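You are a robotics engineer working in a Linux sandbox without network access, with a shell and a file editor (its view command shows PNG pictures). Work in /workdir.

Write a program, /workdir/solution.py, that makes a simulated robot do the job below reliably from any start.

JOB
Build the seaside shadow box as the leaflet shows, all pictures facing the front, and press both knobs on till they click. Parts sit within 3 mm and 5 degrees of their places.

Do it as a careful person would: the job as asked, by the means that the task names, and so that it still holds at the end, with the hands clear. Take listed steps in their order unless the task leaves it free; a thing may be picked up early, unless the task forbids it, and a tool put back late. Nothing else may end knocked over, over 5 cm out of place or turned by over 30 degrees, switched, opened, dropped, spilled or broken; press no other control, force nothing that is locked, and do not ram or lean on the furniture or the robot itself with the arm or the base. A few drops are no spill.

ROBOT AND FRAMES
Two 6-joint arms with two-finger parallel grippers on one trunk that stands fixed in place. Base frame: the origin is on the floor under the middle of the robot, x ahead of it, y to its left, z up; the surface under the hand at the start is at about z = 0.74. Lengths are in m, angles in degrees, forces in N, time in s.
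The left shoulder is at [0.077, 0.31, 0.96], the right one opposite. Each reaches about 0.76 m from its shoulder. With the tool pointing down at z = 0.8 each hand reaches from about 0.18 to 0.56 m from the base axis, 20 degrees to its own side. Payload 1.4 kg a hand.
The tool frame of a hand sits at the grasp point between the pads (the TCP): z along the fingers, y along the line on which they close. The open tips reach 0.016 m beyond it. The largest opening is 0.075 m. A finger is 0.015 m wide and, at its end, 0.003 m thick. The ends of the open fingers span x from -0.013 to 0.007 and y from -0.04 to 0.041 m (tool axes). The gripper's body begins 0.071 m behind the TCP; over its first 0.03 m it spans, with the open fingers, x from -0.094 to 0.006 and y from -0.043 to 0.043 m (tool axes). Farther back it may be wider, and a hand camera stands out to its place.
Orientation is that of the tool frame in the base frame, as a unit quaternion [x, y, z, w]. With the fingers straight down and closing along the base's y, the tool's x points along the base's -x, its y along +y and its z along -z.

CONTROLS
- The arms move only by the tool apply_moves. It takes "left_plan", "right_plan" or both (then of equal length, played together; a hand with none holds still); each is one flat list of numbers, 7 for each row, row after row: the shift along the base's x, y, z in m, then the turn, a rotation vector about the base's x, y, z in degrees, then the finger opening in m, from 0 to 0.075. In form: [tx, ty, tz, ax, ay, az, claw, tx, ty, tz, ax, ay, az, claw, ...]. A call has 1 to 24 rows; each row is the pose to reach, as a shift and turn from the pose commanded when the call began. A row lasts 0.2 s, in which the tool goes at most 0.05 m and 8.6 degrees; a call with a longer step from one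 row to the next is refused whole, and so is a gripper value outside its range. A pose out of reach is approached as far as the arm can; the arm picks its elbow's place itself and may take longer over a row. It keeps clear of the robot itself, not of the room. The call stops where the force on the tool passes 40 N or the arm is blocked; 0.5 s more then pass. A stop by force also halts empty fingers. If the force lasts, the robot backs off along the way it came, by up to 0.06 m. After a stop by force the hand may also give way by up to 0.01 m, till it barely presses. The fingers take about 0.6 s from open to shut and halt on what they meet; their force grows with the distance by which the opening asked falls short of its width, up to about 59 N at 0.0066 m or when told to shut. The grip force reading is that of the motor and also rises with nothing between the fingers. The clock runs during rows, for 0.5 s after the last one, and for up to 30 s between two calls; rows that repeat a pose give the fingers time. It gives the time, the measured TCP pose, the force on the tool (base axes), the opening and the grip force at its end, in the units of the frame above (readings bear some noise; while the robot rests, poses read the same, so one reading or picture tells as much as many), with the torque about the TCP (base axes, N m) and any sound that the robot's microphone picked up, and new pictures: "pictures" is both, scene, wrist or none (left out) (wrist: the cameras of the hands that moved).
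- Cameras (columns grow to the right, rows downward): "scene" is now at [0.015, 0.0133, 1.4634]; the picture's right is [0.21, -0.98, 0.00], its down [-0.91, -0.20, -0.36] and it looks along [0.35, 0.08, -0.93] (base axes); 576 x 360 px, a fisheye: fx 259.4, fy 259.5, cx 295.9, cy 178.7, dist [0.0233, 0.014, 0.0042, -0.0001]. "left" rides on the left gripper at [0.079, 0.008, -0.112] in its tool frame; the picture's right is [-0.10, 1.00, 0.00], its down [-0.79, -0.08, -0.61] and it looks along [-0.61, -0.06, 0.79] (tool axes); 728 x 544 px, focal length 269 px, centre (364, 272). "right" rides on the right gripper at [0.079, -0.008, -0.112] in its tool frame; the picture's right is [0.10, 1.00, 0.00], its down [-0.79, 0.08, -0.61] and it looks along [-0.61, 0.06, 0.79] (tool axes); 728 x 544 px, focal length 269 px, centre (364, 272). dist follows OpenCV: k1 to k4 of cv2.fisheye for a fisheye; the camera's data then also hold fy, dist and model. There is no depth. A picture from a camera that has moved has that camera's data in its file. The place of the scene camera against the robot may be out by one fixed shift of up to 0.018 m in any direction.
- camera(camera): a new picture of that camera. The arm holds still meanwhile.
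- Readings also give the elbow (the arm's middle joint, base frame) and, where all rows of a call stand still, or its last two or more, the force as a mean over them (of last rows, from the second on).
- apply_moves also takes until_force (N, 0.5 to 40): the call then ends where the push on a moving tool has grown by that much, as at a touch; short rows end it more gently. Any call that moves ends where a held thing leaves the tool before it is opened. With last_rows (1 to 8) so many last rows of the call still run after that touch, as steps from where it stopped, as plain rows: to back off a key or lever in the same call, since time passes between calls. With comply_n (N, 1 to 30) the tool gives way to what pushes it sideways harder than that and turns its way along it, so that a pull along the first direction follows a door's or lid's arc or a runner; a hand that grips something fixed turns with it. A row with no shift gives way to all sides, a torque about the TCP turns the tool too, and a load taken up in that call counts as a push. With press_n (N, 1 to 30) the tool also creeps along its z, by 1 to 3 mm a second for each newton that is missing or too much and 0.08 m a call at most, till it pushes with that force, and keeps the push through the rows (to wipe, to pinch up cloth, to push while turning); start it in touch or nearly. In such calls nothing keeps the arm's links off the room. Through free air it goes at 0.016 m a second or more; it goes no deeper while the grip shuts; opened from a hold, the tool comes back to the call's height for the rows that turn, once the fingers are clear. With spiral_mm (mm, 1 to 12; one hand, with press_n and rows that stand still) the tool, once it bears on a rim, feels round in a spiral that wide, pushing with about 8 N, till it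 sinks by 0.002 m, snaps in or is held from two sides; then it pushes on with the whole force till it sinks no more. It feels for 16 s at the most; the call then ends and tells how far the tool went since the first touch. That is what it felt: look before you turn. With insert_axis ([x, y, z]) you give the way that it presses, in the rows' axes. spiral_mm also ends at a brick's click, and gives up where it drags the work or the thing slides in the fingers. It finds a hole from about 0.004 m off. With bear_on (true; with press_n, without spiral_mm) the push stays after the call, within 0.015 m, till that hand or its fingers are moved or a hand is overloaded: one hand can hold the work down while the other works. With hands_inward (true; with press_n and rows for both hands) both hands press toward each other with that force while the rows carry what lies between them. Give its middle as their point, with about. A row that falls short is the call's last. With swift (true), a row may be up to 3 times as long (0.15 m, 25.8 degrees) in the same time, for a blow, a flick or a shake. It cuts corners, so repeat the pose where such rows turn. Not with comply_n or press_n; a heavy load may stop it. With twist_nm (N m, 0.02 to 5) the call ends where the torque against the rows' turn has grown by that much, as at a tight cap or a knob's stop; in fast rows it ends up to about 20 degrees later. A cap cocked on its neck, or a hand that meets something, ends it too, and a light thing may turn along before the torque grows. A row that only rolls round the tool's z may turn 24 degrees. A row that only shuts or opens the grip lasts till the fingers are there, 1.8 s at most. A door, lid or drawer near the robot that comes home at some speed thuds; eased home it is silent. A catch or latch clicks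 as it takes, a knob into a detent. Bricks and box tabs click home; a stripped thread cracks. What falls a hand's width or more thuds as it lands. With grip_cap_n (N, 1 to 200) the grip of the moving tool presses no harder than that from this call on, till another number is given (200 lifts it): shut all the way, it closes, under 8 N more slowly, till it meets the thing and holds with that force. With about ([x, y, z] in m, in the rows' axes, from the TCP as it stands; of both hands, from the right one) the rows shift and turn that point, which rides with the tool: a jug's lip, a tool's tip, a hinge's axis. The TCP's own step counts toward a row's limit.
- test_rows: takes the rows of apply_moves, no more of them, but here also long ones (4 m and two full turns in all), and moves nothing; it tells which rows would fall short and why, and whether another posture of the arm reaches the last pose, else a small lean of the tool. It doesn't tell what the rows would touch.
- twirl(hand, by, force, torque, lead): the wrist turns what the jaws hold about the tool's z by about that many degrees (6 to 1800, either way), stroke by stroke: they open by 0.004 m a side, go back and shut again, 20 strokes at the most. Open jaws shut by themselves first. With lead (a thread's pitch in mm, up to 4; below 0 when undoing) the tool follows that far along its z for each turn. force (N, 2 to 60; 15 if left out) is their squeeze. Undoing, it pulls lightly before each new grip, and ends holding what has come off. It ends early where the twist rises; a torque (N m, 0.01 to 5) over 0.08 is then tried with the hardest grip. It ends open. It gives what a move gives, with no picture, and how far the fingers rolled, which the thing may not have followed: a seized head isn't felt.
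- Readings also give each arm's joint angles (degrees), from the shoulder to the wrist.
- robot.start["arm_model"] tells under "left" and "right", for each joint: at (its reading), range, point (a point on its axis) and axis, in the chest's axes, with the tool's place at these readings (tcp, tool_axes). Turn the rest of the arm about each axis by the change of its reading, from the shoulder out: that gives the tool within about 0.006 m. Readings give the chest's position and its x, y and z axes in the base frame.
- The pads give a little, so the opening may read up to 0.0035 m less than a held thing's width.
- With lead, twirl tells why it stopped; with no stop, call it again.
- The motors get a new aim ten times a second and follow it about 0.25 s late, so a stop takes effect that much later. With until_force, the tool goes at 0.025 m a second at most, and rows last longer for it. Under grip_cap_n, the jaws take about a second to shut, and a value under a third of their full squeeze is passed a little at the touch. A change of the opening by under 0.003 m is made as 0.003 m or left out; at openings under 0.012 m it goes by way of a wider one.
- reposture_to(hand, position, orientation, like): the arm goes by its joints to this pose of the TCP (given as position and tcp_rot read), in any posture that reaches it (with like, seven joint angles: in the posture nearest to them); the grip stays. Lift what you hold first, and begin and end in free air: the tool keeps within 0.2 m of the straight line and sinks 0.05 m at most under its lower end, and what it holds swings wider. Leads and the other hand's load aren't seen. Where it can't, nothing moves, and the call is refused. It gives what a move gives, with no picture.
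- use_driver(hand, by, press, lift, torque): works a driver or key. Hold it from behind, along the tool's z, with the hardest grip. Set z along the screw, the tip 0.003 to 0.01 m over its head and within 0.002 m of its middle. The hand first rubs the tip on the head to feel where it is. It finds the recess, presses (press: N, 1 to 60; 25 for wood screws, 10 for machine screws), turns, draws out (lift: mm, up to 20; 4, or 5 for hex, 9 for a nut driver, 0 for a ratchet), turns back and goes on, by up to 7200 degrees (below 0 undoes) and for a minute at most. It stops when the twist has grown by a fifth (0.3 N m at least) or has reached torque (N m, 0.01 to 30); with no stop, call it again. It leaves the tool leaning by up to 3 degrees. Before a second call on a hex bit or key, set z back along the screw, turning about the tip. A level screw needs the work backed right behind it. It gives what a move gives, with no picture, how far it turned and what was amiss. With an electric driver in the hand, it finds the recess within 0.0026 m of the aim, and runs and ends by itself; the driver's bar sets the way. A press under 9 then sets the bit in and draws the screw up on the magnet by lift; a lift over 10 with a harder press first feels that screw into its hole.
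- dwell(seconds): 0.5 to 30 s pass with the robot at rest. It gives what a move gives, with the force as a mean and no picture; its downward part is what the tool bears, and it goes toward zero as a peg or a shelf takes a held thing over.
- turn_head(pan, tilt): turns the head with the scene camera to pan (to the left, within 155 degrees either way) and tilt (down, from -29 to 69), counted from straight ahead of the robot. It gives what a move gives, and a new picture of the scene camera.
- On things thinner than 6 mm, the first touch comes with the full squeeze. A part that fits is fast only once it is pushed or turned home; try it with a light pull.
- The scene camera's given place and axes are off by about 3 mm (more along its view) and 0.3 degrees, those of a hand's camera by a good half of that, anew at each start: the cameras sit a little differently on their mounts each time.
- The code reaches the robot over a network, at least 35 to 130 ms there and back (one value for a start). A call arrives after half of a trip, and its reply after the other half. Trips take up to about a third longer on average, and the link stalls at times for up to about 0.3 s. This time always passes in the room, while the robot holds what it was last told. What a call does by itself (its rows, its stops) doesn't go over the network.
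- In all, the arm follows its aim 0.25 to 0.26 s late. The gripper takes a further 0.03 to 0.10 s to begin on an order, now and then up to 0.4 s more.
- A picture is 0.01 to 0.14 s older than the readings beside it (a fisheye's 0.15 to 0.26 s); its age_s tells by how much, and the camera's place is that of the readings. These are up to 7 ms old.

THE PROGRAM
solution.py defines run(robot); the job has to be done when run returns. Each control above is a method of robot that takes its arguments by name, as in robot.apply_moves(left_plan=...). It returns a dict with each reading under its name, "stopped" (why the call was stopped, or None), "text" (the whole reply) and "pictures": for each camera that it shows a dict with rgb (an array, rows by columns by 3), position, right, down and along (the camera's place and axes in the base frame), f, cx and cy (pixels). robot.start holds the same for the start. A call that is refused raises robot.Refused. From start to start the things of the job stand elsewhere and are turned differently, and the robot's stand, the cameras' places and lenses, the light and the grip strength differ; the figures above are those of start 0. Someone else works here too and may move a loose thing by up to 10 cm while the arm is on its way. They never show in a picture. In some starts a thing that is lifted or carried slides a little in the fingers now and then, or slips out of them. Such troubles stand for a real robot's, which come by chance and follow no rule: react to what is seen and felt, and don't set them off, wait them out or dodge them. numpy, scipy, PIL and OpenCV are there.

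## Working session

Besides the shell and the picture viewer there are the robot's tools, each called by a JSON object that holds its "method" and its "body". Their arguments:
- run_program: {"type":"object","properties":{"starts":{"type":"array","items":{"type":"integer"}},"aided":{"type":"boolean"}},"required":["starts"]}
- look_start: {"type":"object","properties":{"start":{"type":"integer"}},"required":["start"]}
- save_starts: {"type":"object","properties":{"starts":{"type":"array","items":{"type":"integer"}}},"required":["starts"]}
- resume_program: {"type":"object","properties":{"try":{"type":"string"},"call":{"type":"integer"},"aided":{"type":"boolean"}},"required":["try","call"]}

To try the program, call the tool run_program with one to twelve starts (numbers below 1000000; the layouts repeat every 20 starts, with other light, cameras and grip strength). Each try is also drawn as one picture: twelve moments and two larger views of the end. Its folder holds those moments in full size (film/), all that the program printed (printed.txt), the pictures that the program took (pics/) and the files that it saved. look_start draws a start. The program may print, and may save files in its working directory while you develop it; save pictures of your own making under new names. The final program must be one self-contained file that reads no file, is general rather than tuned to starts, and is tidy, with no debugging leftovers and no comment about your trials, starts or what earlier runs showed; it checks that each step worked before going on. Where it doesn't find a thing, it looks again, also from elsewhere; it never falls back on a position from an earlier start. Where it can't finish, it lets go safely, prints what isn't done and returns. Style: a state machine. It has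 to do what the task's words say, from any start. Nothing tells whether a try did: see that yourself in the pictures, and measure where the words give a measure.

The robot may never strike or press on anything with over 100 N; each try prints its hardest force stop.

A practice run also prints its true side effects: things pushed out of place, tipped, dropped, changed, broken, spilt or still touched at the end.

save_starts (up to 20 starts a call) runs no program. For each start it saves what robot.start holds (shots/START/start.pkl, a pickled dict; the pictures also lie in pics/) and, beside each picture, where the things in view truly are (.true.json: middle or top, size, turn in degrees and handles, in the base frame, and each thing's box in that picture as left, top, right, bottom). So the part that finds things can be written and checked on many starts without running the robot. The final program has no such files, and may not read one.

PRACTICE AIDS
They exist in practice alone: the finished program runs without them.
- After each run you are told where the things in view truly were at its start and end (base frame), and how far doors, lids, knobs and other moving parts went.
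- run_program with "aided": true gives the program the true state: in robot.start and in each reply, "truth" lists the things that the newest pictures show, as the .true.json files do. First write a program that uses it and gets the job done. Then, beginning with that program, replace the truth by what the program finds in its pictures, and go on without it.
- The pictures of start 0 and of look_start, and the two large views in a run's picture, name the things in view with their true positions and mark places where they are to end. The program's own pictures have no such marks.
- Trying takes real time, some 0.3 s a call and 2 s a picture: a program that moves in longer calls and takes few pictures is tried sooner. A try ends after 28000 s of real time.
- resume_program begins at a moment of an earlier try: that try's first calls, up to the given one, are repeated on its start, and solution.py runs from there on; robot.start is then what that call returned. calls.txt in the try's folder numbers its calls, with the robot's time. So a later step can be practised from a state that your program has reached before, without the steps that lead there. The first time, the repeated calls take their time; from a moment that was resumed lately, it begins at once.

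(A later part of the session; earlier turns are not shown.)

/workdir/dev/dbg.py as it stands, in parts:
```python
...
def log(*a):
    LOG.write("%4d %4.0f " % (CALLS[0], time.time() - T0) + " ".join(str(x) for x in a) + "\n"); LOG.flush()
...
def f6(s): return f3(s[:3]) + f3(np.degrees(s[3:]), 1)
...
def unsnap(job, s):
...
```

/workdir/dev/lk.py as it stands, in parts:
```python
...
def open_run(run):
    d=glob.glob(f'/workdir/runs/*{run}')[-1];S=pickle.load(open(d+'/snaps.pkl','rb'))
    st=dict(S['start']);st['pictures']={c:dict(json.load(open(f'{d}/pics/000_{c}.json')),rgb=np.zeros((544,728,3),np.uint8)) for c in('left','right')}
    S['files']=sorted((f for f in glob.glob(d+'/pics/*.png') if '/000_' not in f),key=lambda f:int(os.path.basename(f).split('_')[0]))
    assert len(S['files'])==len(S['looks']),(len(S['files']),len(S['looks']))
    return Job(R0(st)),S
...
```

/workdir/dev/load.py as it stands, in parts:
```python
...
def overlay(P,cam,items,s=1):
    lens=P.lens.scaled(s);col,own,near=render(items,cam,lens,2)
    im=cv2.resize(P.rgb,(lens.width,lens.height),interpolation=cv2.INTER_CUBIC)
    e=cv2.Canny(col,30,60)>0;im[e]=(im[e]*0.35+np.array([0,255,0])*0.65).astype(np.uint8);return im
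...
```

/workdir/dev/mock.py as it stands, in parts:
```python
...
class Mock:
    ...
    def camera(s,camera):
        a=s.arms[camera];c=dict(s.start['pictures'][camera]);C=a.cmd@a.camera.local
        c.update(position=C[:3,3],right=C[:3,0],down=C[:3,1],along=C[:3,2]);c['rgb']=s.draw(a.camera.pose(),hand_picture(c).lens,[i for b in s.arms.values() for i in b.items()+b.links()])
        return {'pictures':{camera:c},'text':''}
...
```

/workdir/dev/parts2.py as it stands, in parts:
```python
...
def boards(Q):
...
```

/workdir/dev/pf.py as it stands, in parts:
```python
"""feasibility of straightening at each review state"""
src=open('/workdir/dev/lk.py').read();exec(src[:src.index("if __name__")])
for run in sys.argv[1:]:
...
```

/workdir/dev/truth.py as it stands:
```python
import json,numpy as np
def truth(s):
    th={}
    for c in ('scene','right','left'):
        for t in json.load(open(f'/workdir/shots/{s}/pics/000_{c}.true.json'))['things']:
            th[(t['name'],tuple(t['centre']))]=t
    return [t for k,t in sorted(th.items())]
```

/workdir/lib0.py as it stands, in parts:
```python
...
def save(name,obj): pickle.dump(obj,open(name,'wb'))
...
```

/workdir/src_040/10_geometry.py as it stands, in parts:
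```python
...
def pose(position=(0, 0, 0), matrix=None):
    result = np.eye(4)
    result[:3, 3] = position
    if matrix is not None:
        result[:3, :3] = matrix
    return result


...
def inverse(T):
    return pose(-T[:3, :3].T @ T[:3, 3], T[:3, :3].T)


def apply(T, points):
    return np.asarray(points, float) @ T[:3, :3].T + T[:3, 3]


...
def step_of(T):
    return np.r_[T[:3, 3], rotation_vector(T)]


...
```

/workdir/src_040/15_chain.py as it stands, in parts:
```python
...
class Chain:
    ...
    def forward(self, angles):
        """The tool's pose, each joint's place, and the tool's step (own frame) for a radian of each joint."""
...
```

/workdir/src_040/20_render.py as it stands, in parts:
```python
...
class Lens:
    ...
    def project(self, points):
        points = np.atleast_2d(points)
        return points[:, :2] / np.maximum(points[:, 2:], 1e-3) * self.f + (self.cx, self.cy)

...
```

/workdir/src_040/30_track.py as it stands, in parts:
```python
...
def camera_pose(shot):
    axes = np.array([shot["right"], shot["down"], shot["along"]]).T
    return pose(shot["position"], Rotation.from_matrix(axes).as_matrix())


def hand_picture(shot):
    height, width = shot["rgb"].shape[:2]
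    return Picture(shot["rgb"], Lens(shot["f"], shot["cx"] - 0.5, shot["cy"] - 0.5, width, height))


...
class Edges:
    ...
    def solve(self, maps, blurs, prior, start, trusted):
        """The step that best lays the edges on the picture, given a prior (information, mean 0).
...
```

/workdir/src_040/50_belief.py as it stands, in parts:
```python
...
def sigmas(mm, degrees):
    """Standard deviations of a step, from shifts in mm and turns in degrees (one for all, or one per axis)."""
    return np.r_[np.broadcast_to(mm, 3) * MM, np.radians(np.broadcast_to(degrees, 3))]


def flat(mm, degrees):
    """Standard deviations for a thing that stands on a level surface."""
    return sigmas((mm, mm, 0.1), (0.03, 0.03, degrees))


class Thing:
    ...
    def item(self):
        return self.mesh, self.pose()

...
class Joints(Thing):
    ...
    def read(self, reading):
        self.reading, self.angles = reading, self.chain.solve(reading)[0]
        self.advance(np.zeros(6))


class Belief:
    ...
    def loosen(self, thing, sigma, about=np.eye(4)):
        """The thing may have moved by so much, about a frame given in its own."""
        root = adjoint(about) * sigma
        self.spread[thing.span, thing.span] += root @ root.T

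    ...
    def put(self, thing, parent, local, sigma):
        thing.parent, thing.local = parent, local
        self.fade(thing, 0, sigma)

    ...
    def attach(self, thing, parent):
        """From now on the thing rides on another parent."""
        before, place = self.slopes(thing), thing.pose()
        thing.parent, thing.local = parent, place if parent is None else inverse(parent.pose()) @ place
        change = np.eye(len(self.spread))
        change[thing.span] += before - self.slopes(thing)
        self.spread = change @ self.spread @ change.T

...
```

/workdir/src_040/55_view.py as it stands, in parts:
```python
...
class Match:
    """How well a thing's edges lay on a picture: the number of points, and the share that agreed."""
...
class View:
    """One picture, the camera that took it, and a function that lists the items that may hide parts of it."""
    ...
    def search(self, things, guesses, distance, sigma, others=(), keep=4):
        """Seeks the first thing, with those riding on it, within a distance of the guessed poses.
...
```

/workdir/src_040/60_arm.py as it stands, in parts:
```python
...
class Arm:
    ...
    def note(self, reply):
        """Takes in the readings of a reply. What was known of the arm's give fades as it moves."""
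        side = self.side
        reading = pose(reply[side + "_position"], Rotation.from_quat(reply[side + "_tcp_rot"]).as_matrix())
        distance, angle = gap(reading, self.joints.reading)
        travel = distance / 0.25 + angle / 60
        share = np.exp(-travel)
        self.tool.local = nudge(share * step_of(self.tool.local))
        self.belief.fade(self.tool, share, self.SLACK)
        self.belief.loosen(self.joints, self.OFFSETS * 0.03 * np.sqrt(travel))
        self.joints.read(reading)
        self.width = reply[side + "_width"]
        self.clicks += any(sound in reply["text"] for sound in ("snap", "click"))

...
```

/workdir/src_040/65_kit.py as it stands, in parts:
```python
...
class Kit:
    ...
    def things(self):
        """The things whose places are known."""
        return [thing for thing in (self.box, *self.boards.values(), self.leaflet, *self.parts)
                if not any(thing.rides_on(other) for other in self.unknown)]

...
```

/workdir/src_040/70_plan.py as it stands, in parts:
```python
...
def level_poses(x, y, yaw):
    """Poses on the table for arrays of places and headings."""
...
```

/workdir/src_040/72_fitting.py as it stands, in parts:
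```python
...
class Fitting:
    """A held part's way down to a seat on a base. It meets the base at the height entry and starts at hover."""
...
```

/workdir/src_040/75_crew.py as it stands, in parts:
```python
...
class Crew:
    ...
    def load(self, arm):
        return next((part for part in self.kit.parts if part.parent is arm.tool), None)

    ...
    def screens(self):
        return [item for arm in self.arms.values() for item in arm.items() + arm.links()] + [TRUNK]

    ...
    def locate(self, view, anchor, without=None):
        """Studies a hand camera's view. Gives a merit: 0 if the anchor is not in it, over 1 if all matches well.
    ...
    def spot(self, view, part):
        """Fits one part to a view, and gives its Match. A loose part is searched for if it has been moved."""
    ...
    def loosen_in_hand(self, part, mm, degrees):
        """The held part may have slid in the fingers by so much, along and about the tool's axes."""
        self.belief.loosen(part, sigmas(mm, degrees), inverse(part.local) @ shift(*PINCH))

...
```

```bash
cd /workdir && awk '/STATE pick lighthouse/,/STATE pick big wheel/' runs/041_start104/log.txt | cut -c1-200
```

```text
 242  444 STATE pick lighthouse x0 lean0 yaw180
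 244  448   reach left (0.454 0.251 0.866) (-0.6 1.4 1.9)(0.2 -0.2 -0.1) q (13 31 92 55 88 -79) off (0.7 -0.2 0.5 2.9 2.4 2.2) w27.6
 245  449   look#71L cutout board  500:0.95:0.94 d3.0 (-3.5 -0.4 0.7)(-0.2 0.7 -0.0) err(-2 -1 -1) y-0.3 t0/0 
 245  449   settle 0 (-2.7 1.4 1.4)(-0.0 0.4 -0.2) -> (-2.7 1.4 1.4)(-0.0 0.4 -0.2)
 246  450   glide (-0.2 -0.3 -0.8)(-0.2 0.3 0.1) w27.6 F(-1.3 -0.3 1.0) T(-0.01 0.05 0.02)
 247  452   look#72L cutout board  500:0.93:0.94 d1.5 (-0.3 0.4 0.1)(0.1 0.1 -0.0) err(-2 -1 -1) y-0.3 t0/0 
 250  453   settle 3 (-0.3 -0.1 -2.8)(-0.1 0.5 0.0) -> (0.0 0.3 -0.1)(-0.1 0.2 -0.2)
 251  454   jaws 3.1 (0.3 0.1 0.1)(-0.0 0.2 0.0) F(0.1 -0.1 0.0) T(0.01 0.03 0.00)
 252  456   glide (-0.1 -0.8 -0.6)(-0.2 -0.0 0.0) w3.1 F(0.6 0.3 -1.6) T(0.02 -0.03 0.01)
 252  456 STATE carry lighthouse 
 252  456   reach left (0.353 0.005 0.946) NO WAY
 254  463   reach right (0.186 -0.480 0.990) (-0.4 1.1 -1.1)(0.3 0.2 -0.3) q (-56 -3 105 76 91 -3) off (-0.2 -0.1 -0.0 3.1 -0.4 1.7) w75.0
 256  468   reach left (0.353 0.005 0.946) (2.4 -0.6 1.2)(0.2 -0.5 -0.0) q (51 35 66 76 88 -71) off (0.7 -0.2 0.5 2.8 2.1 2.2) w3.1
 257  470   look#73L box  500:0.84:0.86 d2.3 (-0.2 -0.2 1.6)(-0.1 -0.4 -0.1) err(-2 -1 -0) y-0.3 t0/0 
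 259  477   reach right (0.407 -0.191 0.907) (0.6 0.8 -0.9)(-0.1 -0.2 -0.1) q (7 35 81 69 59 -21) off (-0.2 -0.1 -0.0 3.1 -0.4 1.7) w75.0
 260  480   look#74R box  500:0.20:0.25/500:0.95:0.89 d2.8 (4.6 -6.4 -0.2)(-0.8 -0.6 0.5) err(-2 -1 -0) y-0.3 t0/0 
 260  480     spot lighthouse 237:0.91 d5.0 (0.7 -0.1 -0.0)(0.1 0.1 0.1) err(-2 -1 -0) y-0.1 t1/1 => (-1.3 0.9 120.6)(-0.0 0.9 0.2)
 260  480 STATE insert lighthouse in hand (-1.1 -0.0 -0.0)(-0.1 0.1 -0.0) eyes 2
 260  480   settle 0 (1.2 -0.8 -1.0)(0.0 -0.9 -0.2) -> (1.2 -0.8 -1.0)(0.0 -0.9 -0.2)
 261  483   glide (0.5 -0.7 -1.5)(-0.3 0.2 0.2) w3.1 F(0.7 0.4 1.1) T(0.01 0.02 -0.02)
 262  484   settle 1 (0.3 -1.0 -2.5)(-0.3 0.2 0.2) -> (-0.2 1.4 -0.8)(0.2 0.2 0.1)
 263  485   look#75R box  500:0.95:0.89 d0.3 (-0.0 -0.0 0.1)(0.0 0.0 0.0) err(-2 -1 -0) y-0.3 t0/0 
 263  485     spot lighthouse 113:0.84 d1.1 (-0.8 -0.1 0.2)(-0.2 0.2 -0.0) err(-3 -1 -0) y-0.4 t0/0 => (-0.5 -1.3 14.5)(-0.5 0.0 -0.1)
 264  487   look#76L box  500:0.85:0.78 d1.8 (1.1 -0.3 1.0)(0.0 -0.1 0.2) err(-2 -1 -0) y-0.3 t0/0 
 264  487     spot lighthouse 95:0.77 d1.6 (1.0 0.5 0.3)(0.6 -1.0 0.0) err(-2 -1 -1) y-0.6 t1/0 => (-0.2 -0.7 14.1)(0.0 -0.8 -0.3)
 270  492   settle 6 (0.2 0.7 -1.5)(-0.0 0.8 0.3) -> (0.5 -0.5 1.2)(-0.3 0.5 -0.8)
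 271  492    down (1.5 -0.1 7.2)(-0.0 -0.7 -0.1) F(-1.7 1.2 0.7) T(0.03 0.01 0.02)
 272  496    push (2, 0.6) (1.4 -0.2 1.8)(-0.1 -0.4 -0.2) F(0.4 -0.5 0.8) T(0.02 -0.03 -0.03)
 273  497    down (0.6 0.4 0.7)(-0.1 -0.3 0.1) F(-1.1 2.2 3.1) T(0.00 0.06 -0.04)
 274  498    down (0.6 0.6 0.4)(-0.2 -0.4 -0.2) F(-2.0 1.5 4.1) T(-0.02 0.05 -0.01)
 275  499    push (3, 0.0) (2.1 0.0 0.2)(-0.2 -0.5 -0.2) F(-0.0 -0.0 4.5) T(-0.04 0.06 0.00)
 276  500    relax (1.4 0.4 1.4)(-0.1 -0.3 -0.3) F(1.1 -1.6 -1.4) T(0.04 0.04 0.00)
 276  500   lowered (0, 0) h1.4
 277  502   look#77R box  500:0.93:0.90 d0.9 (-0.6 0.6 0.1)(0.0 0.0 -0.2) err(-2 -1 -0) y-0.5 t0/0 
 277  502     spot lighthouse 88:0.97 d1.0 (-0.5 0.2 0.3)(-0.0 -0.0 -0.0) err(-2 -2 1) y-0.6 t0/1 => (1.2 0.4 1.6)(-0.1 -0.3 -0.1)
 278  504   look#78L box  500:0.87:0.76 d1.6 (0.9 0.2 0.9)(0.1 -0.0 -0.0) err(-2 -1 -0) y-0.5 t0/0 
 278  504     spot lighthouse 104:0.86 d1.4 (-0.2 0.0 -0.1)(0.0 0.2 0.0) err(-2 -1 -0) y-0.5 t0/1 => (0.2 0.2 0.7)(-0.3 -0.3 -0.1)
 278  504 STATE release lighthouse 
 278  504   settle 0 (0.0 0.0 0.0)(0.3 0.3 0.1) -> (0.0 0.0 0.0)(0.3 0.3 0.1)
 279  505    relax (-0.2 0.2 0.7)(-0.3 -0.2 0.0) F(1.6 -0.5 -0.7) T(-0.01 0.00 0.02)
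 280  506   look#79L box  500:0.86:0.78 d0.4 (-0.2 -0.0 0.0)(-0.0 0.0 0.0) err(-2 -1 -0) y-0.4 t0/0 
 280  506     spot lighthouse 105:0.87 d0.8 (-0.0 0.1 -0.0)(0.0 0.0 0.0) err(-2 -1 -0) y-0.4 t0/1 => (-0.1 0.3 0.7)(-0.2 -0.3 0.0)
 280  506   settle 0 (0.0 0.0 0.0)(0.2 0.3 -0.0) -> (0.0 0.0 0.0)(0.2 0.3 -0.0)
 281  507   jaws 6.1 (-0.4 -0.1 -0.2)(-0.1 0.1 0.0) F(0.8 -0.8 -0.1) T(-0.03 0.01 0.00)
 281  507   settle 0 (-0.0 -0.4 -0.2)(0.1 0.2 -0.0) -> (-0.0 -0.4 -0.2)(0.1 0.2 -0.0)
 282  508   jaws 6.1 (0.0 0.0 0.0)(0.0 0.0 -0.0) F(0.5 -0.5 -0.0) T(-0.01 0.00 -0.08)
 283  509   jaws 16.1 (-0.0 0.2 0.1)(-0.0 -0.2 -0.0) F(1.0 -1.3 -0.2) T(0.01 -0.02 0.03)
 284  510   look#80L box  500:0.84:0.75 d2.2 (0.2 0.0 0.0)(0.0 -0.0 0.0) err(-2 -1 -0) y-0.4 t0/0 
 284  510     lean lighthouse (0.0 -0.0 -0.0)(-3.1 0.0 0.0) err(-2 -2 -1) y-0.4 t3/3
 284  510     spot lighthouse 213:0.90 d3.2 (0.0 -0.0 -0.4)(-3.1 0.0 0.0) err(-2 -2 -1) y-0.4 t3/3 => (0.0 -0.0 -0.0)(-3.1 0.0 0.0)
 285  511   jaws 6.2 (0.2 -1.1 -0.6)(0.3 0.2 0.0) F(-0.7 1.2 -0.2) T(-0.02 0.02 -0.02)
 288  513   settle 3 (0.3 0.6 -0.6)(0.4 0.1 -0.0) -> (1.2 0.2 0.1)(0.4 0.0 0.4)
 289  514   jaws 6.2 (-0.1 0.1 -0.0)(-0.0 0.0 -0.0) F(0.6 -0.1 -0.4) T(-0.01 0.03 -0.01)
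 290  514   jaws 16.3 (0.4 0.1 -0.1)(-0.1 0.1 0.0) F(-0.1 0.1 -0.3) T(-0.01 0.02 0.00)
 291  516   look#81L box  500:0.87:0.77 d2.3 (-0.6 0.2 0.1)(0.0 0.0 0.0) err(-2 -1 -0) y-0.4 t0/0 
 291  516     spot lighthouse 264:0.88 d3.1 (0.1 0.1 -1.2)(0.4 0.0 -0.1) err(-2 -2 -2) y-0.5 t0/0 => (0.1 0.1 -0.8)(0.4 0.0 -0.1)
 292  517   glide (-0.0 -1.3 -4.8)(-0.7 0.3 -0.1) w16.3 F(1.5 -2.2 0.5) T(-0.04 0.02 -0.01)
 292  517 STATE inspect lighthouse 
 293  519   look#82R box  500:0.94:0.88 d0.3 (-0.2 0.5 -0.1)(0.0 -0.0 -0.1) err(-2 -1 -0) y-0.4 t0/0 
 293  519     spot lighthouse 167:0.83 d0.9 (-0.2 0.0 0.6)(-0.0 -0.1 -0.0) err(-2 -2 -1) y-0.5 t0/0 => (-0.0 0.1 -0.3)(0.4 -0.1 -0.1)
 294  520   look#83L box  500:0.78:0.87 d1.7 (-0.5 -0.0 0.5)(-0.1 -0.2 -0.1) err(-2 -1 -0) y-0.4 t0/0 
 294  520     spot lighthouse 109:0.81 d0.4 (0.0 0.0 -0.0)(-0.0 -0.0 -0.0) err(-2 -2 -1) y-0.6 t0/0 => (0.0 0.1 -0.3)(0.4 -0.1 -0.2)
 294  520 STATE pick big wheel x0 lean0 yaw-0
```

```bash
cd /workdir && grep -n -B32 -A25 "TROUBLE" runs/041_start106/log.txt | cut -c1-220
```

```text
397- 296  514     spot big wheel 200:0.82 d0.5 (-0.0 0.0 0.0)(-0.0 0.1 0.1) err(7 -0 -1) y1.2 t0/0 => (0.3 -0.0 -0.3)(0.2 0.1 -0.0)
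398- 296  514   settle 0 (0.0 0.0 0.0)(-0.2 -0.1 0.0) -> (0.0 0.0 0.0)(-0.2 -0.1 0.0)
399- 297  516   jaws 5.9 (-0.0 -0.4 -0.0)(0.1 -0.1 -0.1) F(1.3 -1.2 0.1) T(0.04 0.01 0.00)
400- 299  517   settle 2 (-0.5 0.7 0.2)(-0.1 0.0 -0.1) -> (0.3 -0.1 0.8)(-0.4 -0.1 0.2)
401- 300  517   jaws 5.9 (0.0 0.0 0.0)(0.0 0.0 0.0) F(0.1 0.3 -0.5) T(0.01 0.00 -0.04)
402- 301  518   jaws 28.1 (-0.2 -0.1 -0.1)(-0.1 -0.0 -0.3) F(0.7 -0.8 -0.1) T(0.01 -0.02 0.00)
403- 302  520   look#91L box  500:0.93:0.85 d3.0 (0.1 -0.2 0.1)(0.0 -0.1 0.1) err(7 0 0) y0.2 t0/0 BAD:beach huts 456:0.39
404- 302  520     spot big wheel 354:0.73 d2.9 (0.1 0.0 -0.6)(0.1 0.5 0.3) err(7 -0 -1) y0.6 t0/0 => (0.1 0.0 -0.6)(0.1 0.5 0.3)
405- 303  522   glide (-0.6 -0.2 -1.5)(0.3 0.2 0.1) w28.1 F(-2.8 3.0 -1.7) T(-0.02 0.00 0.00)
406- 303  522 STATE inspect big wheel 
407- 304  523   look#92R box  500:0.98:0.95 d0.3 (0.0 0.0 -0.0)(0.0 0.0 0.0) err(7 0 0) y0.2 t0/0 
408- 304  523     spot big wheel 500:0.97 d1.0 (0.1 -0.0 0.2)(-0.0 -0.3 -0.0) err(7 -0 -1) y0.5 t0/0 => (0.2 0.0 -0.4)(0.1 0.1 0.3)
409- 305  525   look#93L box  500:0.92:0.95 d2.1 (-0.1 -0.0 -0.2)(-0.0 0.1 -0.1) err(7 0 0) y0.2 t0/0 
410- 305  525     spot big wheel 181:0.76 d0.4 (0.0 0.0 -0.0)(0.0 0.0 -0.0) err(7 -0 -1) y0.5 t0/0 => (0.2 0.0 -0.4)(0.1 0.2 0.3)
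411- 305  525 STATE review left side panel 
412- 307  528   reach right (0.186 -0.480 0.990) (-0.1 -0.6 -0.8)(0.2 0.3 -0.3) q (-59 -4 106 75 88 -3) off (0.4 0.1 0.5 2.0 2.3 -1.2) w33.7
413- 308  529   reach left (0.388 -0.070 0.914) (1.1 0.6 -2.5)(0.1 0.0 0.0) q (43 41 64 64 83 95) off (-0.7 -0.0 0.1 4.8 -0.6 -2.3) w28.1
414- 309  531   look#94L box  500:0.86:0.93 d2.3 (-0.1 -0.4 0.9)(-0.2 0.3 0.2) err(7 0 0) y0.2 t0/0 
415- 309  531     lean surf (0.0 0.0 -0.0)(0.6 0.0 0.1) err(8 0 -1) y0.4 t1/0
416- 309  531     lean beach huts (0.1 0.0 0.0)(0.2 0.0 -0.0) err(7 -0 -1) y0.2 t0/0
417- 309  532     lean boat (0.0 -0.0 0.0)(-0.0 0.0 0.0) err(7 1 -0) y0.3 t0/0
418- 309  532     lean wave (-0.0 0.1 0.0)(1.6 -0.0 0.2) err(8 -0 -0) y0.4 t2/0
419- 309  533     lean pier (-0.1 0.1 0.0)(0.5 -0.0 -0.1) err(7 -1 -0) y0.1 t0/0
420- 309  533     lean lighthouse (0.0 -0.0 0.0)(0.2 0.0 0.0) err(8 0 -1) y0.3 t0/0
421- 309  533     lean big wheel (0.1 -0.0 0.0)(0.0 0.0 0.1) err(7 0 -0) y0.3 t0/0
422- 309  533 STATE arrange left side panel 
423- 309  534 STATE pick left side panel x0 lean-30 yaw180
424- 312  540   reach left (0.579 0.091 0.867) (0.0 1.1 1.0)(0.3 -0.5 -0.1) q (19 62 35 66 63 -64) off (-0.7 -0.0 0.1 4.8 -0.5 -2.4) w28.1
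425- 313  542   look#95L cutout board  500:0.96:0.85 d3.6 (1.8 6.0 1.9)(-0.0 0.3 0.0) err(7 1 -1) y0.4 t0/0 
426- 317  544   settle 4 (2.6 7.3 2.4)(0.3 -0.2 -0.1) -> (2.9 8.8 6.8)(2.3 -0.9 -0.0)
427- 318  545   glide (-3.7 -10.7 -19.1)(-2.8 1.1 0.0) w28.1 F(9.5 -2.8 4.0) T(0.07 0.10 0.04)
428- 319  547    TEXT ['stopped in row 12 (left hand): the force on the tool passed its limit at 40 N (the readings are from after the stop); the commanded pose is now the measured one']
429: 320  547 TROUBLE the left arm was stopped: stopped in row 12 (left hand): the force on the tool passed its limit at 40 N (the readings are from after the stop); the commanded pose is now the measured one
430- 320  547 STATE recover left side panel 
431- 321  548   jaws 28.1 (-0.0 -0.1 -0.1)(0.0 0.0 -0.0) F(6.8 -2.1 0.1) T(0.02 0.04 -0.03)
432- 322  548   jaws 33.7 (0.1 0.2 0.2)(0.0 -0.0 -0.0) F(-0.0 -0.1 0.1) T(-0.04 0.03 -0.01)
433- 322  548 STATE survey left side panel 
434- 325  553   reach left (0.186 0.480 0.990) (-0.9 -1.7 -14.6)(-1.0 1.5 0.3) q (-58 -5 103 76 92 -2) off (-0.8 0.2 -0.1 5.2 -0.6 -2.5) w28.1
435- 326  555 STATE drag left side panel cutout board (0.493 0.148) -88 -> (0.473 0.147) -88
436- 328  559   reach left (0.441 0.207 0.801) (-2.0 -2.1 -7.9)(-0.6 1.0 -0.0) q (21 33 101 40 90 -65) off (-0.8 0.2 -0.1 5.2 -0.6 -2.6) w28.1
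437- 329  560   look#97L cutout board  500:0.95:0.93 d4.0 (-0.1 -5.5 -2.1)(-0.7 0.6 -0.3) err(7 1 -1) y0.3 t0/0 
438- 331  562   settle 2 (-2.1 -6.8 -8.8)(-1.3 1.6 -0.3) -> (0.1 0.7 -2.7)(0.3 -0.1 0.1)
439- 332  563   glide (0.5 1.3 -3.0)(0.0 0.2 0.0) w28.1 F(0.3 -0.3 0.8) T(-0.01 0.02 -0.01)
440- 333  564   look#98L cutout board  500:0.83:0.91 d1.6 (-0.0 -0.0 -0.8)(-0.1 0.2 0.2) err(7 1 -1) y0.3 t0/0 
441- 336  565   settle 3 (0.6 1.1 -5.5)(-0.0 0.4 0.2) -> (-0.0 0.3 -1.2)(-0.4 0.5 0.2)
442- 337  566   jaws 9.9 (-0.4 0.3 0.3)(-0.2 -0.1 -0.3) F(0.6 0.1 1.9) T(-0.01 0.14 -0.03)
443- 338  568   glide (-0.7 3.4 -2.3)(0.5 0.2 0.1) w9.9 F(4.7 -1.4 -1.0) T(-0.03 0.05 0.17)
444- 339  569   glide (-0.3 4.5 -2.1)(0.4 0.2 0.1) w9.9 F(4.1 -0.2 -2.3) T(0.00 0.03 0.13)
445- 340  570   glide (-0.3 1.5 -2.1)(0.4 0.4 0.1) w9.9 F(5.3 -0.3 -1.2) T(-0.01 -0.05 0.16)
446- 341  572   glide (0.0 -0.2 -1.3)(-0.2 0.2 0.0) w9.9 F(-1.6 1.4 2.0) T(-0.18 0.05 0.01)
447- 342  573   glide (0.4 -0.1 -1.4)(-0.1 0.2 -0.0) w9.9 F(-2.0 1.4 1.0) T(-0.10 0.01 -0.03)
448- 343  574   glide (-0.2 -0.2 -1.4)(-0.1 0.0 -0.0) w9.9 F(-2.3 2.1 1.4) T(-0.21 -0.02 -0.01)
449- 344  575   glide (-0.7 3.4 -2.1)(0.4 0.2 0.0) w9.9 F(4.2 -0.4 -2.6) T(-0.03 0.00 0.13)
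450- 345  577   glide (-0.2 2.6 -2.3)(0.2 0.2 0.0) w9.9 F(4.1 0.6 -1.1) T(-0.05 0.07 0.15)
451- 346  578   glide (-0.2 0.8 -2.0)(0.0 0.2 -0.0) w9.9 F(4.6 0.6 -1.1) T(-0.04 0.04 0.13)
452- 347  579    relax  F(-0.4 0.6 -1.8) T(0.00 -0.05 0.06)
453- 347  579   towed (-0.4 0.5 0.7)(0.4 -0.3 0.2)
454- 348  580   jaws 29.0 (0.1 -0.8 -0.2)(0.2 0.1 0.1) F(0.0 0.2 -1.4) T(-0.02 -0.06 -0.03)
```

```bash
cd /workdir && cat dev/load.py; cat dev/lk.py | head -40; cat runs/040_start104/pics/283_left.json; python3 - <<'E'
import pickle,numpy as np
np.set_printoptions(precision=2,suppress=True,linewidth=200)
S=pickle.load(open('runs/041_start106/snaps.pkl','rb'))
D=S['drives']
idx=[i for i,d in enumerate(D) if d['side']=='left' and abs(d['goal'][1]-62)<4 and abs(d['goal'][2]-35)<8]
print(idx)
for i in range(idx[0]-1,idx[-1]+5):
    d=D[i];print(i,d['side'],d['n'],'goal',d['goal'],'move',d['goal']-d['start'],'short',d['goal']-d['end'],'sag',d['sag'],'cmd-end',d['cmd']-d['end'])
E
```

```text
import sys,pickle,time,glob,os
sys.path.insert(0,'/workdir');sys.path.insert(0,'/workdir/dev')
for f in sorted(glob.glob('/workdir/src/*.py')): exec(compile(open(f).read(),f,'exec'))
from mont import mont,zoom
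from truth import truth
np.set_printoptions(precision=2,suppress=True,linewidth=200)
def overlay(P,cam,items,s=1):
    lens=P.lens.scaled(s);col,own,near=render(items,cam,lens,2)
    im=cv2.resize(P.rgb,(lens.width,lens.height),interpolation=cv2.INTER_CUBIC)
    e=cv2.Canny(col,30,60)>0;im[e]=(im[e]*0.35+np.array([0,255,0])*0.65).astype(np.uint8);return im
def shot(s): return pickle.load(open(f'/workdir/shots/{s}/start.pkl','rb'))
"""usage: lk.py RUN LOOK[,LOOK..] [crop x0,y0,x1,y1] : picture beside overlay after refit"""
exec(open('/workdir/dev/load.py').read())
import json
from PIL import Image
_d=open('/workdir/dev/dbg.py').read()
exec(_d[_d.index('def f3'):_d.index('TNAME')]);exec(_d[_d.index('def unsnap'):_d.index('def wrap_method')])
class R0:
    def __init__(s,start): s.start=start
def open_run(run):
    d=glob.glob(f'/workdir/runs/*{run}')[-1];S=pickle.load(open(d+'/snaps.pkl','rb'))
    st=dict(S['start']);st['pictures']={c:dict(json.load(open(f'{d}/pics/000_{c}.json')),rgb=np.zeros((544,728,3),np.uint8)) for c in('left','right')}
    S['files']=sorted((f for f in glob.glob(d+'/pics/*.png') if '/000_' not in f),key=lambda f:int(os.path.basename(f).split('_')[0]))
    assert len(S['files'])==len(S['looks']),(len(S['files']),len(S['looks']))
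    return Job(R0(st)),S
def get_view(job,S,n):
    s=S['looks'][n];unsnap(job,s);side,c=list(s['shot'].items())[0]
    fs=[S['files'][n]]
    c=dict(c,rgb=np.array(Image.open(fs[0]).convert('RGB')))
    N={t.name:t for t in job.belief.things};N[None]=None;main=[(x[0],[N[n] for n in x[1:]]) for x in s['steps']]
    if side=='scene': return View(job.belief,overhead_picture(c)[0],job.head),main
    return View(job.belief,hand_picture(c),job.arms[side].camera,job.screens),main
if __name__=='__main__':
    job,S=open_run(sys.argv[1]);rows=[]
    box=[int(x) for x in sys.argv[3].split(',')] if len(sys.argv)>3 else [200,130,530,420]
    for n in map(int,sys.argv[2].split(',')):
        v,main=get_view(job,S,n);m=[getattr(job,f)(v,*a) for f,a in main];print(n,[vars(x) if isinstance(x,Match) else x for x in m])
        k=min(10,760/(box[2]-box[0]));o=overlay(v.picture,v.camera.pose(),[t.item() for t in job.kit.things()]+v.screens(),k)
        raw=cv2.resize(v.picture.rgb,o.shape[1::-1],interpolation=cv2.INTER_CUBIC);sl=np.s_[int(box[1]*k):int(box[3]*k),int(box[0]*k):int(box[2]*k)]
        rows.append(np.hstack([raw[sl],o[sl]]))
    Image.fromarray(np.vstack(rows)).save('/workdir/v/a.png')
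{"position": [0.4008, 0.0683, 1.0541], "right": [0.8621, -0.505, 0.0442], "down": [-0.4085, -0.6406, 0.6503], "along": [-0.3, -0.5786, -0.7584], "f": 269.3, "cx": 364.0, "cy": 272.0, "age_s": 0.092}[156, 159, 161]
155 left 15 goal [42.98 41.39 64.09 63.65 82.51 94.57] move [ -5.64  -5.22  21.09 -12.41 -17.81  46.09] short [-0.22  0.03  0.51 -0.41 -0.18 -0.25] sag [ 0.07  0.22 -1.08  0.78  0.14  0.07] cmd-end [-0.25 -0.75 -0.17  0.07 -0.29  0.07]
156 left 40 goal [ 18.82  61.88  35.89  65.76  62.71 -63.92] move [ -24.39   20.51  -27.7     1.7   -19.98 -158.74] short [-0.04 -0.43  0.47 -0.41 -0.07  0.02] sag [ 0.01  0.23 -0.92  0.65  0.09 -0.  ] cmd-end [-0.11  0.8  -0.86  0.54 -0.24 -0.16]
157 left 1 goal [ 18.85  66.15  27.45  69.97  62.78 -63.94] move [ 0.    3.84 -7.94  3.77  0.    0.  ] short [-0.02 -0.32  2.1  -0.66 -0.09  0.14] sag [ 0.01  0.1  -0.78  0.53  0.07  0.02] cmd-end [-0.01  0.74  0.96  0.13 -0.02  0.16]
158 left 1 goal [ 18.87  67.16  25.35  71.11  62.86 -64.08] move [0.   0.69 0.   0.48 0.   0.  ] short [-0.02  0.73 -3.47  0.12  0.33 -0.05] sag [ 0.01  0.   -0.48  0.33  0.07  0.02] cmd-end [-0.02  1.66 -3.95  0.67  0.4  -0.03]
159 left 1 goal [ 18.89  65.43  28.81  69.1   62.85 -64.03] move [ 0.   -1.    0.   -1.88  0.32  0.  ] short [-0.   -1.91  1.36 -2.29  0.14  0.18] sag [ 0.01  0.22 -0.78  0.37  0.17  0.02] cmd-end [ 0.01 -2.65  0.58 -2.15  0.58  0.2 ]
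160 left 1 goal [ 18.89  66.1   27.45  69.95  62.85 -64.01] move [ 0.   -1.24  0.   -1.44  0.14  0.2 ] short [ 0.06 -0.42 -0.6  -1.42  0.21  0.02] sag [ 0.01 -0.08 -0.48  0.07  0.21  0.02] cmd-end [ 0.06 -1.49 -1.08 -1.63  0.7   0.25]
161 left 6 goal [ 18.81  64.05  39.64  59.83  62.64 -64.07] move [ -0.03  -2.46  11.59 -11.54  -0.01  -0.04] short [ 0.05  0.7   2.54 -0.21  0.06  0.08] sag [ 0.01 -0.2  -0.66 -0.23  0.27  0.02] cmd-end [ 0.09 -0.5   2.2  -0.75  0.34  0.15]
162 left 37 goal [-59.34  -3.46 104.86  73.66  90.49  -2.47] move [-77.81 -71.16  76.56   6.81  27.95  62.72] short [-0.88  1.42  2.27 -1.9  -1.03 -0.4 ] sag [ 0.01  0.01 -0.36 -0.3   0.27  0.02] cmd-end [-1.    0.46  2.26 -1.89 -0.45 -0.16]
163 left 33 goal [ 21.23  34.26 101.3   39.09  90.38 -64.8 ] move [ 79.68  39.14  -1.3  -36.46  -1.14 -62.72] short [ 0.15  1.21  0.26 -0.51  0.69  0.12] sag [-0.26  0.31 -0.06 -0.6  -0.03 -0.1 ] cmd-end [ 0.06  2.43 -0.16 -1.37  0.43 -0.15]
164 left 1 goal [ 21.66  34.56 101.05  40.22  90.65 -64.6 ] move [0.58 1.5  0.   0.63 0.96 0.32] short [ 0.17  1.1  -0.02 -0.38  0.49  0.18] sag [-0.21  0.61  0.03 -0.75  0.19 -0.06] cmd-end [ 0.14  2.67  0.01 -0.83  0.9   0.29]
165 left 1 goal [ 21.65  34.57 101.07  40.17  90.62 -64.59] move [ 0.16  1.11  0.   -0.43  0.46  0.2 ] short [ 0.    0.42 -0.05 -0.39  0.05  0.13] sag [-0.16  0.91  0.03 -0.86  0.33 -0.  ] cmd-end [ 0.04  2.32 -0.03 -1.51  0.65  0.31]
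```

```bash
cd /workdir && cat > dev/rp104.py <<'E'
"""Replays the lighthouse's pictures of run 040_start104 on the belief of run 041_start104."""
import sys; sys.argv=sys.argv[:1]
src=open('/workdir/dev/lk.py').read(); exec(src[:src.index("if __name__")])
job,S=open_run('041_start104'); D='/workdir/runs/040_start104/pics/'
kit,B=job.kit,job.belief
st=[s for s in S['states'] if s['state']=='pick'][5]; unsnap(job,st)
L,R=job.arms['left'],job.arms['right']; part=[p for p in kit.parts if p.name=='lighthouse'][0]
def shot_of(n): return dict(json.load(open(D+n+'.json')),rgb=np.array(Image.open(D+n+'.png').convert('RGB')))
def go(n,width=None):
    arm=job.arms[n.split('_')[1]]; T=camera_pose(shot_of(n))@inverse(arm.mount)
    arm.note({arm.side+'_position':T[:3,3],arm.side+'_tcp_rot':Rotation.from_matrix(T[:3,:3]).as_quat(),arm.side+'_width':arm.width if width is None else width,'text':''})
    return arm
def view(n): 
    arm=go(n); return View(B,hand_picture(shot_of(n)),arm.camera,job.screens)
def rel(): return f6(step_of(inverse(kit.box.pose()@part.seat)@part.pose()))
def inhand(): return f6(step_of(job.grip@part.local))
ROWS=[]
def draw(v,c,half=60,k=5):
    o=overlay(v.picture,v.camera.pose(),[t.item() for t in kit.things()]+v.screens(),k)
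    raw=cv2.resize(v.picture.rgb,o.shape[1::-1],interpolation=cv2.INTER_CUBIC); raw=np.clip((raw/255.)**0.6*255,0,255).astype(np.uint8)
    sl=np.s_[max(c[1]-half,0)*k:(max(c[1]-half,0)+2*half)*k,(c[0]-half*2//3)*k:(c[0]+half*2//3)*k]
    ROWS.append(np.vstack([raw[sl],o[sl]]))
def check(n,spot=True,show=False):
    v=view(n); m=job.locate(v,kit.box,part); s=job.spot(v,part) if spot else Match()
    print(n,'box %.2f'%m,'part %d:%.2f'%(s.count,s.share),'=>',rel(),'hand',inhand())
    if show: draw(v,v.picture.lens.project(apply(inverse(v.camera.pose())@part.pose(),(0,0,0.03)))[0].astype(int))
    return v
B.put(kit.box,None,level_poses(0.362,0.057,-113),flat(6,3))
v=view('269_right');print(job.locate(v,kit.box));L.width=0.012;v=view('270_left');print(job.locate(v,kit.box))
L.width=0.0276
for n in('273_left','275_left'): print(job.locate(view(n),kit.boards['left']))
B.attach(part,L.tool);job.loosen_in_hand(part,(0.3,3,0.3),(3,0.5,3));part.local=inverse(job.grip)
B.put(part,L.tool,inverse(job.grip),sigmas((0.7,0.15,0.7),(1,0.7,0.2)));L.width=0.0031;L.opening=0
def main():
    check('283_left',False)
    job.loosen_in_hand(part,(1.5,0.05,1.5),(0.3,4,0.1));B.loosen(part,sigmas((0,0,4),0))
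    job.fitting=Fitting(L,part,kit.box,part.seat,part.entry,0.1)
    check('285_right',show=True)
    for a,b,after in(('288_right','289_left',0),('293_right','294_left',0),('300_right','301_left',1),('304_right','305_left',0),('313_right','314_left',1),(None,'317_left',0)):
        go(b); print('  before',rel())
        if after: B.loosen(kit.box,flat(1,0.5));job.loosen_in_hand(part,(0.5,0.1,0.5),(0.7,1.5,0.2))
        if a: check(a,show=a in('288_right','300_right','313_right'))
        check(b)
    Image.fromarray(np.hstack(ROWS)).save('/workdir/v/a.png')
if __name__=='__main__': main()
E
python3 dev/rp104.py
```

```text
1.6643387101091764
1.6598196614165817
1.9117714213239467
1.8642794264017477
283_left box 1.69 part 0:0.00 => (-0.8 2.1 121.7)(0.5 0.5 -0.1) hand (0.0 0.0 0.0)(0.0 0.0 0.0)
285_right box 1.83 part 126:0.63 => (0.4 2.1 123.3)(0.5 -0.8 -0.1) hand (1.2 0.0 1.7)(0.0 -1.3 -0.0)
  before (-0.5 -0.2 15.0)(-0.2 0.3 -0.2)
288_right box 1.87 part 11:0.56 => (-0.8 -0.5 3.4)(-0.2 0.5 -0.2) hand (1.4 -0.0 -10.2)(0.0 -1.2 -0.0)
289_left box 1.69 part 116:0.70 => (-3.0 0.1 2.4)(0.0 0.5 0.0) hand (1.9 0.1 -9.6)(0.2 -1.1 0.0)
  before (-1.2 0.2 12.3)(0.4 0.1 0.2)
293_right box 1.85 part 26:0.58 => (-1.2 0.1 12.6)(0.4 0.1 0.2) hand (1.9 0.0 -9.4)(0.2 -1.1 0.0)
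294_left box 1.62 part 116:0.80 => (-1.4 0.1 12.3)(0.3 0.3 0.2) hand (1.9 0.0 -9.3)(0.1 -1.0 -0.0)
  before (1.6 2.9 -1.0)(-0.3 -0.1 0.1)
300_right box 1.86 part 0:0.00 => (1.9 2.9 -1.0)(-0.3 -0.1 0.1) hand (1.9 0.0 -9.3)(0.1 -1.0 -0.0)
301_left box 1.64 part 102:0.50 => (3.0 2.3 -0.9)(-0.1 -0.2 -0.1) hand (2.3 0.1 -9.2)(0.2 -1.2 -0.0)
  before (-0.7 -0.7 15.0)(-0.6 1.1 -0.3)
304_right box 1.87 part 20:0.50 => (-0.7 -0.7 15.2)(-0.6 1.2 -0.3) hand (2.2 0.1 -9.1)(0.2 -1.2 -0.0)
305_left box 1.67 part 115:0.76 => (-1.1 0.2 15.2)(-0.5 0.7 -0.1) hand (2.6 0.2 -8.8)(0.3 -1.6 -0.1)
  before (-0.3 -3.1 1.4)(-1.3 1.3 0.0)
313_right box 1.85 part 10:0.67 => (0.1 -3.1 -6.6)(-1.3 1.1 0.0) hand (3.1 0.2 -16.8)(0.3 -1.8 -0.1)
314_left box 1.66 part 124:0.78 => (-0.1 -3.5 -6.8)(-1.3 1.4 0.0) hand (2.9 0.0 -16.7)(0.2 -1.5 0.0)
  before (-0.9 -3.8 -5.8)(-0.4 1.0 0.1)
317_left box 1.62 part 127:0.77 => (-0.6 -4.0 -5.8)(-0.4 1.2 0.2) hand (2.8 0.0 -16.7)(0.2 -1.3 0.1)
```

```bash
cd /workdir && cat > dev/st2.py <<'E'
import re,glob,sys,numpy as np
np.set_printoptions(precision=1,suppress=True,linewidth=200)
runs=[f for p in sys.argv[1:] for f in sorted(glob.glob(f'runs/{p}_*/log.txt'))]
CUT=('surf','beach huts','boat','wave','pier','lighthouse','big wheel')
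rel=[];W=[]
for f in runs:
    state=part=cam=None;last=None
    for l in open(f):
        m=re.match(r'\s*\d+\s+\d+ STATE (\w+) (.*)',l)
        if m:
            if m[1]=='release' and last is not None: rel.append((f,*last))
            state=m[1];last=None;continue
        m=re.search(r'look#(\d+)([LR])',l)
        if m: cam=m[2];n=int(m[1])
        m=re.match(r'\s*\d+\s+\d+\s+spot (.*?) (\d+):([\d.]+) d([\d.]+) \((.*?)\)\((.*?)\).*=> \((.*?)\)\((.*?)\)',l)
        if m and state in('insert','carry'):
            e=np.array(m[7].split(),float);j=np.array(m[5].split(),float)
            last=(m[1],e,np.array(m[8].split(),float))
            own=(cam=='L')==(m[1] in CUT or 'side' in m[1])
            if not own: W.append((f,n,state,m[1],int(m[2]),float(m[3]),j,e))
c=[r for r in rel if r[1] in CUT]
E=np.array([r[2] for r in c]);print(len(c),'cutout releases; pct 0,1,50,99,100');print(np.percentile(E,[0,1,50,99,100],axis=0))
for r in c:
    if abs(r[2][1])>1.2 or abs(r[2][0])>1.8 or r[2][2]<-2: print(r)
for name in CUT+('left side panel','right side panel','sky','pane'):
    k=np.array([w[4] for w in W if w[3]==name and w[2]=='insert']);print(name,len(k),np.percentile(k,[0,2,10,25,50]))
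print('jumps or few')
for w in W:
    if abs(w[6][2])>3 or (w[4]<45 and np.abs(w[6]).max()>0.9): print(w[0][5:-8],*w[1:])
E
python3 dev/st2.py 034 035 036 037 038 039 041
```

```text
247 cutout releases; pct 0,1,50,99,100
[[ -0.9  -0.7 -12.2]
 [ -0.8  -0.7  -2.5]
 [  0.1   0.1   0.2]
 [  1.    1.2   1.6]
 [  1.6   1.3   1.8]]
('runs/035_start53/log.txt', 'boat', array([-0.2,  0.3, -3.5]), array([ 0.1,  0.8, -0.1]))
('runs/035_start79/log.txt', 'boat', array([ 0.1,  0.6, -3.1]), array([-0.2,  0. , -0.4]))
('runs/038_start65/log.txt', 'big wheel', array([ 0.3,  1.3, -0.2]), array([ 1.3, -0.3,  0.1]))
('runs/038_start65/log.txt', 'big wheel', array([ 0.4,  1.3, -0.1]), array([ 1.4, -0.2, -0.1]))
('runs/039_start91/log.txt', 'boat', array([  0.9,   0.1, -12.2]), array([0.1, 0. , 0.2]))
surf 54 [ 67.   80.5 160.8 226.5 292. ]
beach huts 54 [ 81.  126.  139.6 185.8 222. ]
boat 57 [  0.  10.  18.  60. 117.]
wave 56 [  0.    0.   87.  129.5 201. ]
pier 54 [166.  170.2 193.2 228.2 298. ]
lighthouse 54 [ 0.  12.2 17.  33.  98. ]
big wheel 61 [157.  177.2 189.  225.  330. ]
left side panel 27 [500. 500. 500. 500. 500.]
right side panel 27 [500. 500. 500. 500. 500.]
sky 29 [500. 500. 500. 500. 500.]
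pane 27 [500. 500. 500. 500. 500.]
jumps or few
035_start53 37 insert boat 18 0.78 [ 0.1  0.3 -3.7] [-0.3  0.2 -3.2]
035_start65 111 carry left side panel 500 0.95 [ 0.3  0.4 -4.5] [ -2.5   0.2 120.2]
035_start65 119 carry right side panel 500 0.9 [-0.8 -0.1 -6.5] [ -1.8  -0.8 121.9]
035_start66 128 carry sky 500 0.97 [-0.5 -0.2 -7.7] [  0.9  -1.1 121.6]
035_start74 107 carry right side panel 500 0.88 [ 1.1  0.2 -6.5] [ -1.2   0.  123.2]
035_start78 109 carry left side panel 500 0.99 [ 1.3 -0.3 -5.3] [ -2.   -0.8 125.3]
035_start79 38 insert boat 10 0.95 [ 0.1  0.1 -3.9] [-0.5  0.9 -2.8]
035_start79 46 carry wave 452 0.93 [-0.5  0.5 -4.7] [  0.1   1.4 116.6]
039_start83 96 carry left side panel 500 0.91 [ 1.8 -0.3 -4.7] [  1.   -1.1 123.1]
039_start85 101 carry left side panel 500 0.95 [ 1.2  0.  -6.4] [ -1.   -1.6 122.2]
039_start91 40 insert boat 17 0.57 [ -0.2   0.  -12. ] [  2.4   0.2 -11.8]
039_start92 80 carry big wheel 500 0.81 [-1.8  0.1 -3.6] [-2.   0.9 73.8]
039_start96 112 carry sky 500 0.94 [-1.8  1.3 -4.3] [  1.3   2.6 122.8]
039_start99 129 carry pane 500 0.76 [ 3.7  0.4 -3.3] [  3.7   1.  123.1]
041_start104 124 carry pane 500 0.57 [-1.3 -0.7 -3.5] [ -0.5  -1.3 121.2]
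041_start106 85 carry big wheel 500 0.99 [ 1.3  0.1 -6.7] [  0.9   1.7 107.3]
```

```bash
cd /workdir && cat > /tmp/e.py <<'E'
import pickle,glob,numpy as np,re
np.set_printoptions(precision=2,suppress=True,linewidth=200)
rows=[]
for f in sorted(glob.glob('runs/03[5-9]_*/snaps.pkl')+glob.glob('runs/041_*/snaps.pkl')):
    for d in pickle.load(open(f,'rb'))['drives']:
        if d['free']: rows.append((d['goal'][2],d['n'],abs(d['goal']-d['start'])[2],*np.abs(d['goal']-d['end'])[1:4]))
R=np.array(rows)
for a,b in((0,25),(25,30),(30,33),(33,36),(36,40),(40,45),(45,55),(55,80)):
    k=R[(R[:,0]>=a)&(R[:,0]<b)]
    if len(k): print(a,b,len(k),'median',np.median(k[:,3:],0),'90%',np.percentile(k[:,3:],90,0),'max',k[:,3:].max(0))
# settle at the hover pose of a pick or drag: what was left across
out=[]
for f in sorted(glob.glob('runs/03[5-9]_*/log.txt')+glob.glob('runs/041_*/log.txt')):
    L=open(f).read().split('\n');want=False
    for l in L:
        if 'STATE' in l: want=' pick ' in l or ' drag ' in l; st=l
        m=re.search(r'settle (\d+) .* -> \((.*?)\)\((.*?)\)',l)
        if m and want: want=False;out.append((f,st,int(m[1]),np.array(m[2].split(),float),np.array(m[3].split(),float)))
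E=np.abs([o[3] for o in out]);print(len(E),np.percentile(E,[50,90,99,100],0))
for o in out:
    if abs(o[3][1])>2.6 or abs(o[3][0])>4: print(o)
E
python3 /tmp/e.py; python3 - <<'E'
import sys; sys.argv=sys.argv[:1]
src=open('/workdir/dev/lk.py').read(); exec(src[:src.index("if __name__")])
job,S=open_run('041_start106'); c=job.arms['left'].chain
for q3 in (20,25,27,30,33,36,40,45): print(q3, c.solve(c.forward(np.array([18,62,q3,66,62,-64.]))[0])[1])
E
```

```text
25 30 4 median [0.57 1.73 1.04] 90% [1.56 3.06 2.03] max [1.91 3.47 2.29]
30 33 1 median [0.27 0.78 0.34] 90% [0.27 0.78 0.34] max [0.27 0.78 0.34]
33 36 9 median [0.23 0.47 0.41] 90% [0.57 1.05 0.78] max [0.66 1.1  0.88]
36 40 33 median [0.45 0.81 0.34] 90% [0.93 1.98 1.2 ] max [1.3  2.54 1.87]
40 45 74 median [0.28 0.51 0.36] 90% [0.67 1.06 0.84] max [0.98 1.59 1.21]
45 55 388 median [0.18 0.33 0.25] 90% [0.54 0.83 0.63] max [1.41 2.6  1.49]
55 80 2136 median [0.13 0.19 0.19] 90% [0.41 0.6  0.5 ] max [1.34 2.04 1.4 ]
484 [[0.9  0.8  1.25]
 [2.3  1.9  3.  ]
 [2.9  2.6  5.4 ]
 [3.   8.8  6.8 ]]
('runs/039_start89/log.txt', ' 336  941 STATE pick right side panel x0 lean-15 yaw-0', 0, array([ 1.8,  2.7, -1.1]), array([ 0.8, -0.7,  0. ]))
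('runs/041_start106/log.txt', ' 309  534 STATE pick left side panel x0 lean-30 yaw180', 4, array([2.9, 8.8, 6.8]), array([ 2.3, -0.9, -0. ]))
20 -2.408261236763831
25 -1.0821303473690258
27 -0.3419127098895913
30 0.9904580960549914
33 2.585981946318705
36 4.440285609849526
40 7.306351813331357
45 11.501589275420642
```

```bash
cd /workdir/runs/040_start106 && grep -n turn_head calls.txt; ls pics | grep png | head -50 | tr '\n' ' '
```

```text
4:4 12.1 s turn_head
31:31 93.9 s turn_head
69:69 192.9 s turn_head
000_left.png 000_right.png 000_scene.png 005_scene.png 009_right.png 010_right.png 013_right.png 020_left.png 021_left.png 024_left.png 025_left.png 033_right.png 034_right.png 043_scene.png 047_right.png 050_right.png 071_right.png 075_left.png 076_left.png 080_left.png 081_left.png 092_scene.png 095_left.png 096_left.png 099_left.png 101_left.png 109_left.png 110_left.png 113_right.png 118_right.png 119_left.png 120_right.png 121_left.png 131_right.png 132_left.png 135_left.png 138_right.png 139_left.png 143_left.png 145_left.png 155_left.png 156_right.png 160_right.png 161_left.png 173_right.png 174_left.png 178_left.png 181_right.png 182_left.png 185_left.png 
```

```bash
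cd /workdir/runs/040_start106/pics && python3 -c "
import cv2, numpy as np
def sheet(names,out,crop=None):
    ims=[]
    for n in names:
        im=cv2.imread(n+'.png')
        im=cv2.resize(im,(400,300),interpolation=cv2.INTER_AREA)
        cv2.putText(im,n,(5,20),0,0.7,(0,255,255),2); ims.append(im)
    while len(ims)%4: ims.append(ims[0]*0)
    cv2.imwrite(out,np.vstack([np.hstack(ims[i:i+4]) for i in range(0,len(ims),4)]))
sheet('013_right 024_left 025_left 033_right 034_right 043_scene 047_right 050_right 071_right 075_left 076_left 080_left 081_left 092_scene 095_left 096_left'.split(),'/tmp/l.png')
"
```

```text
(no output)
```

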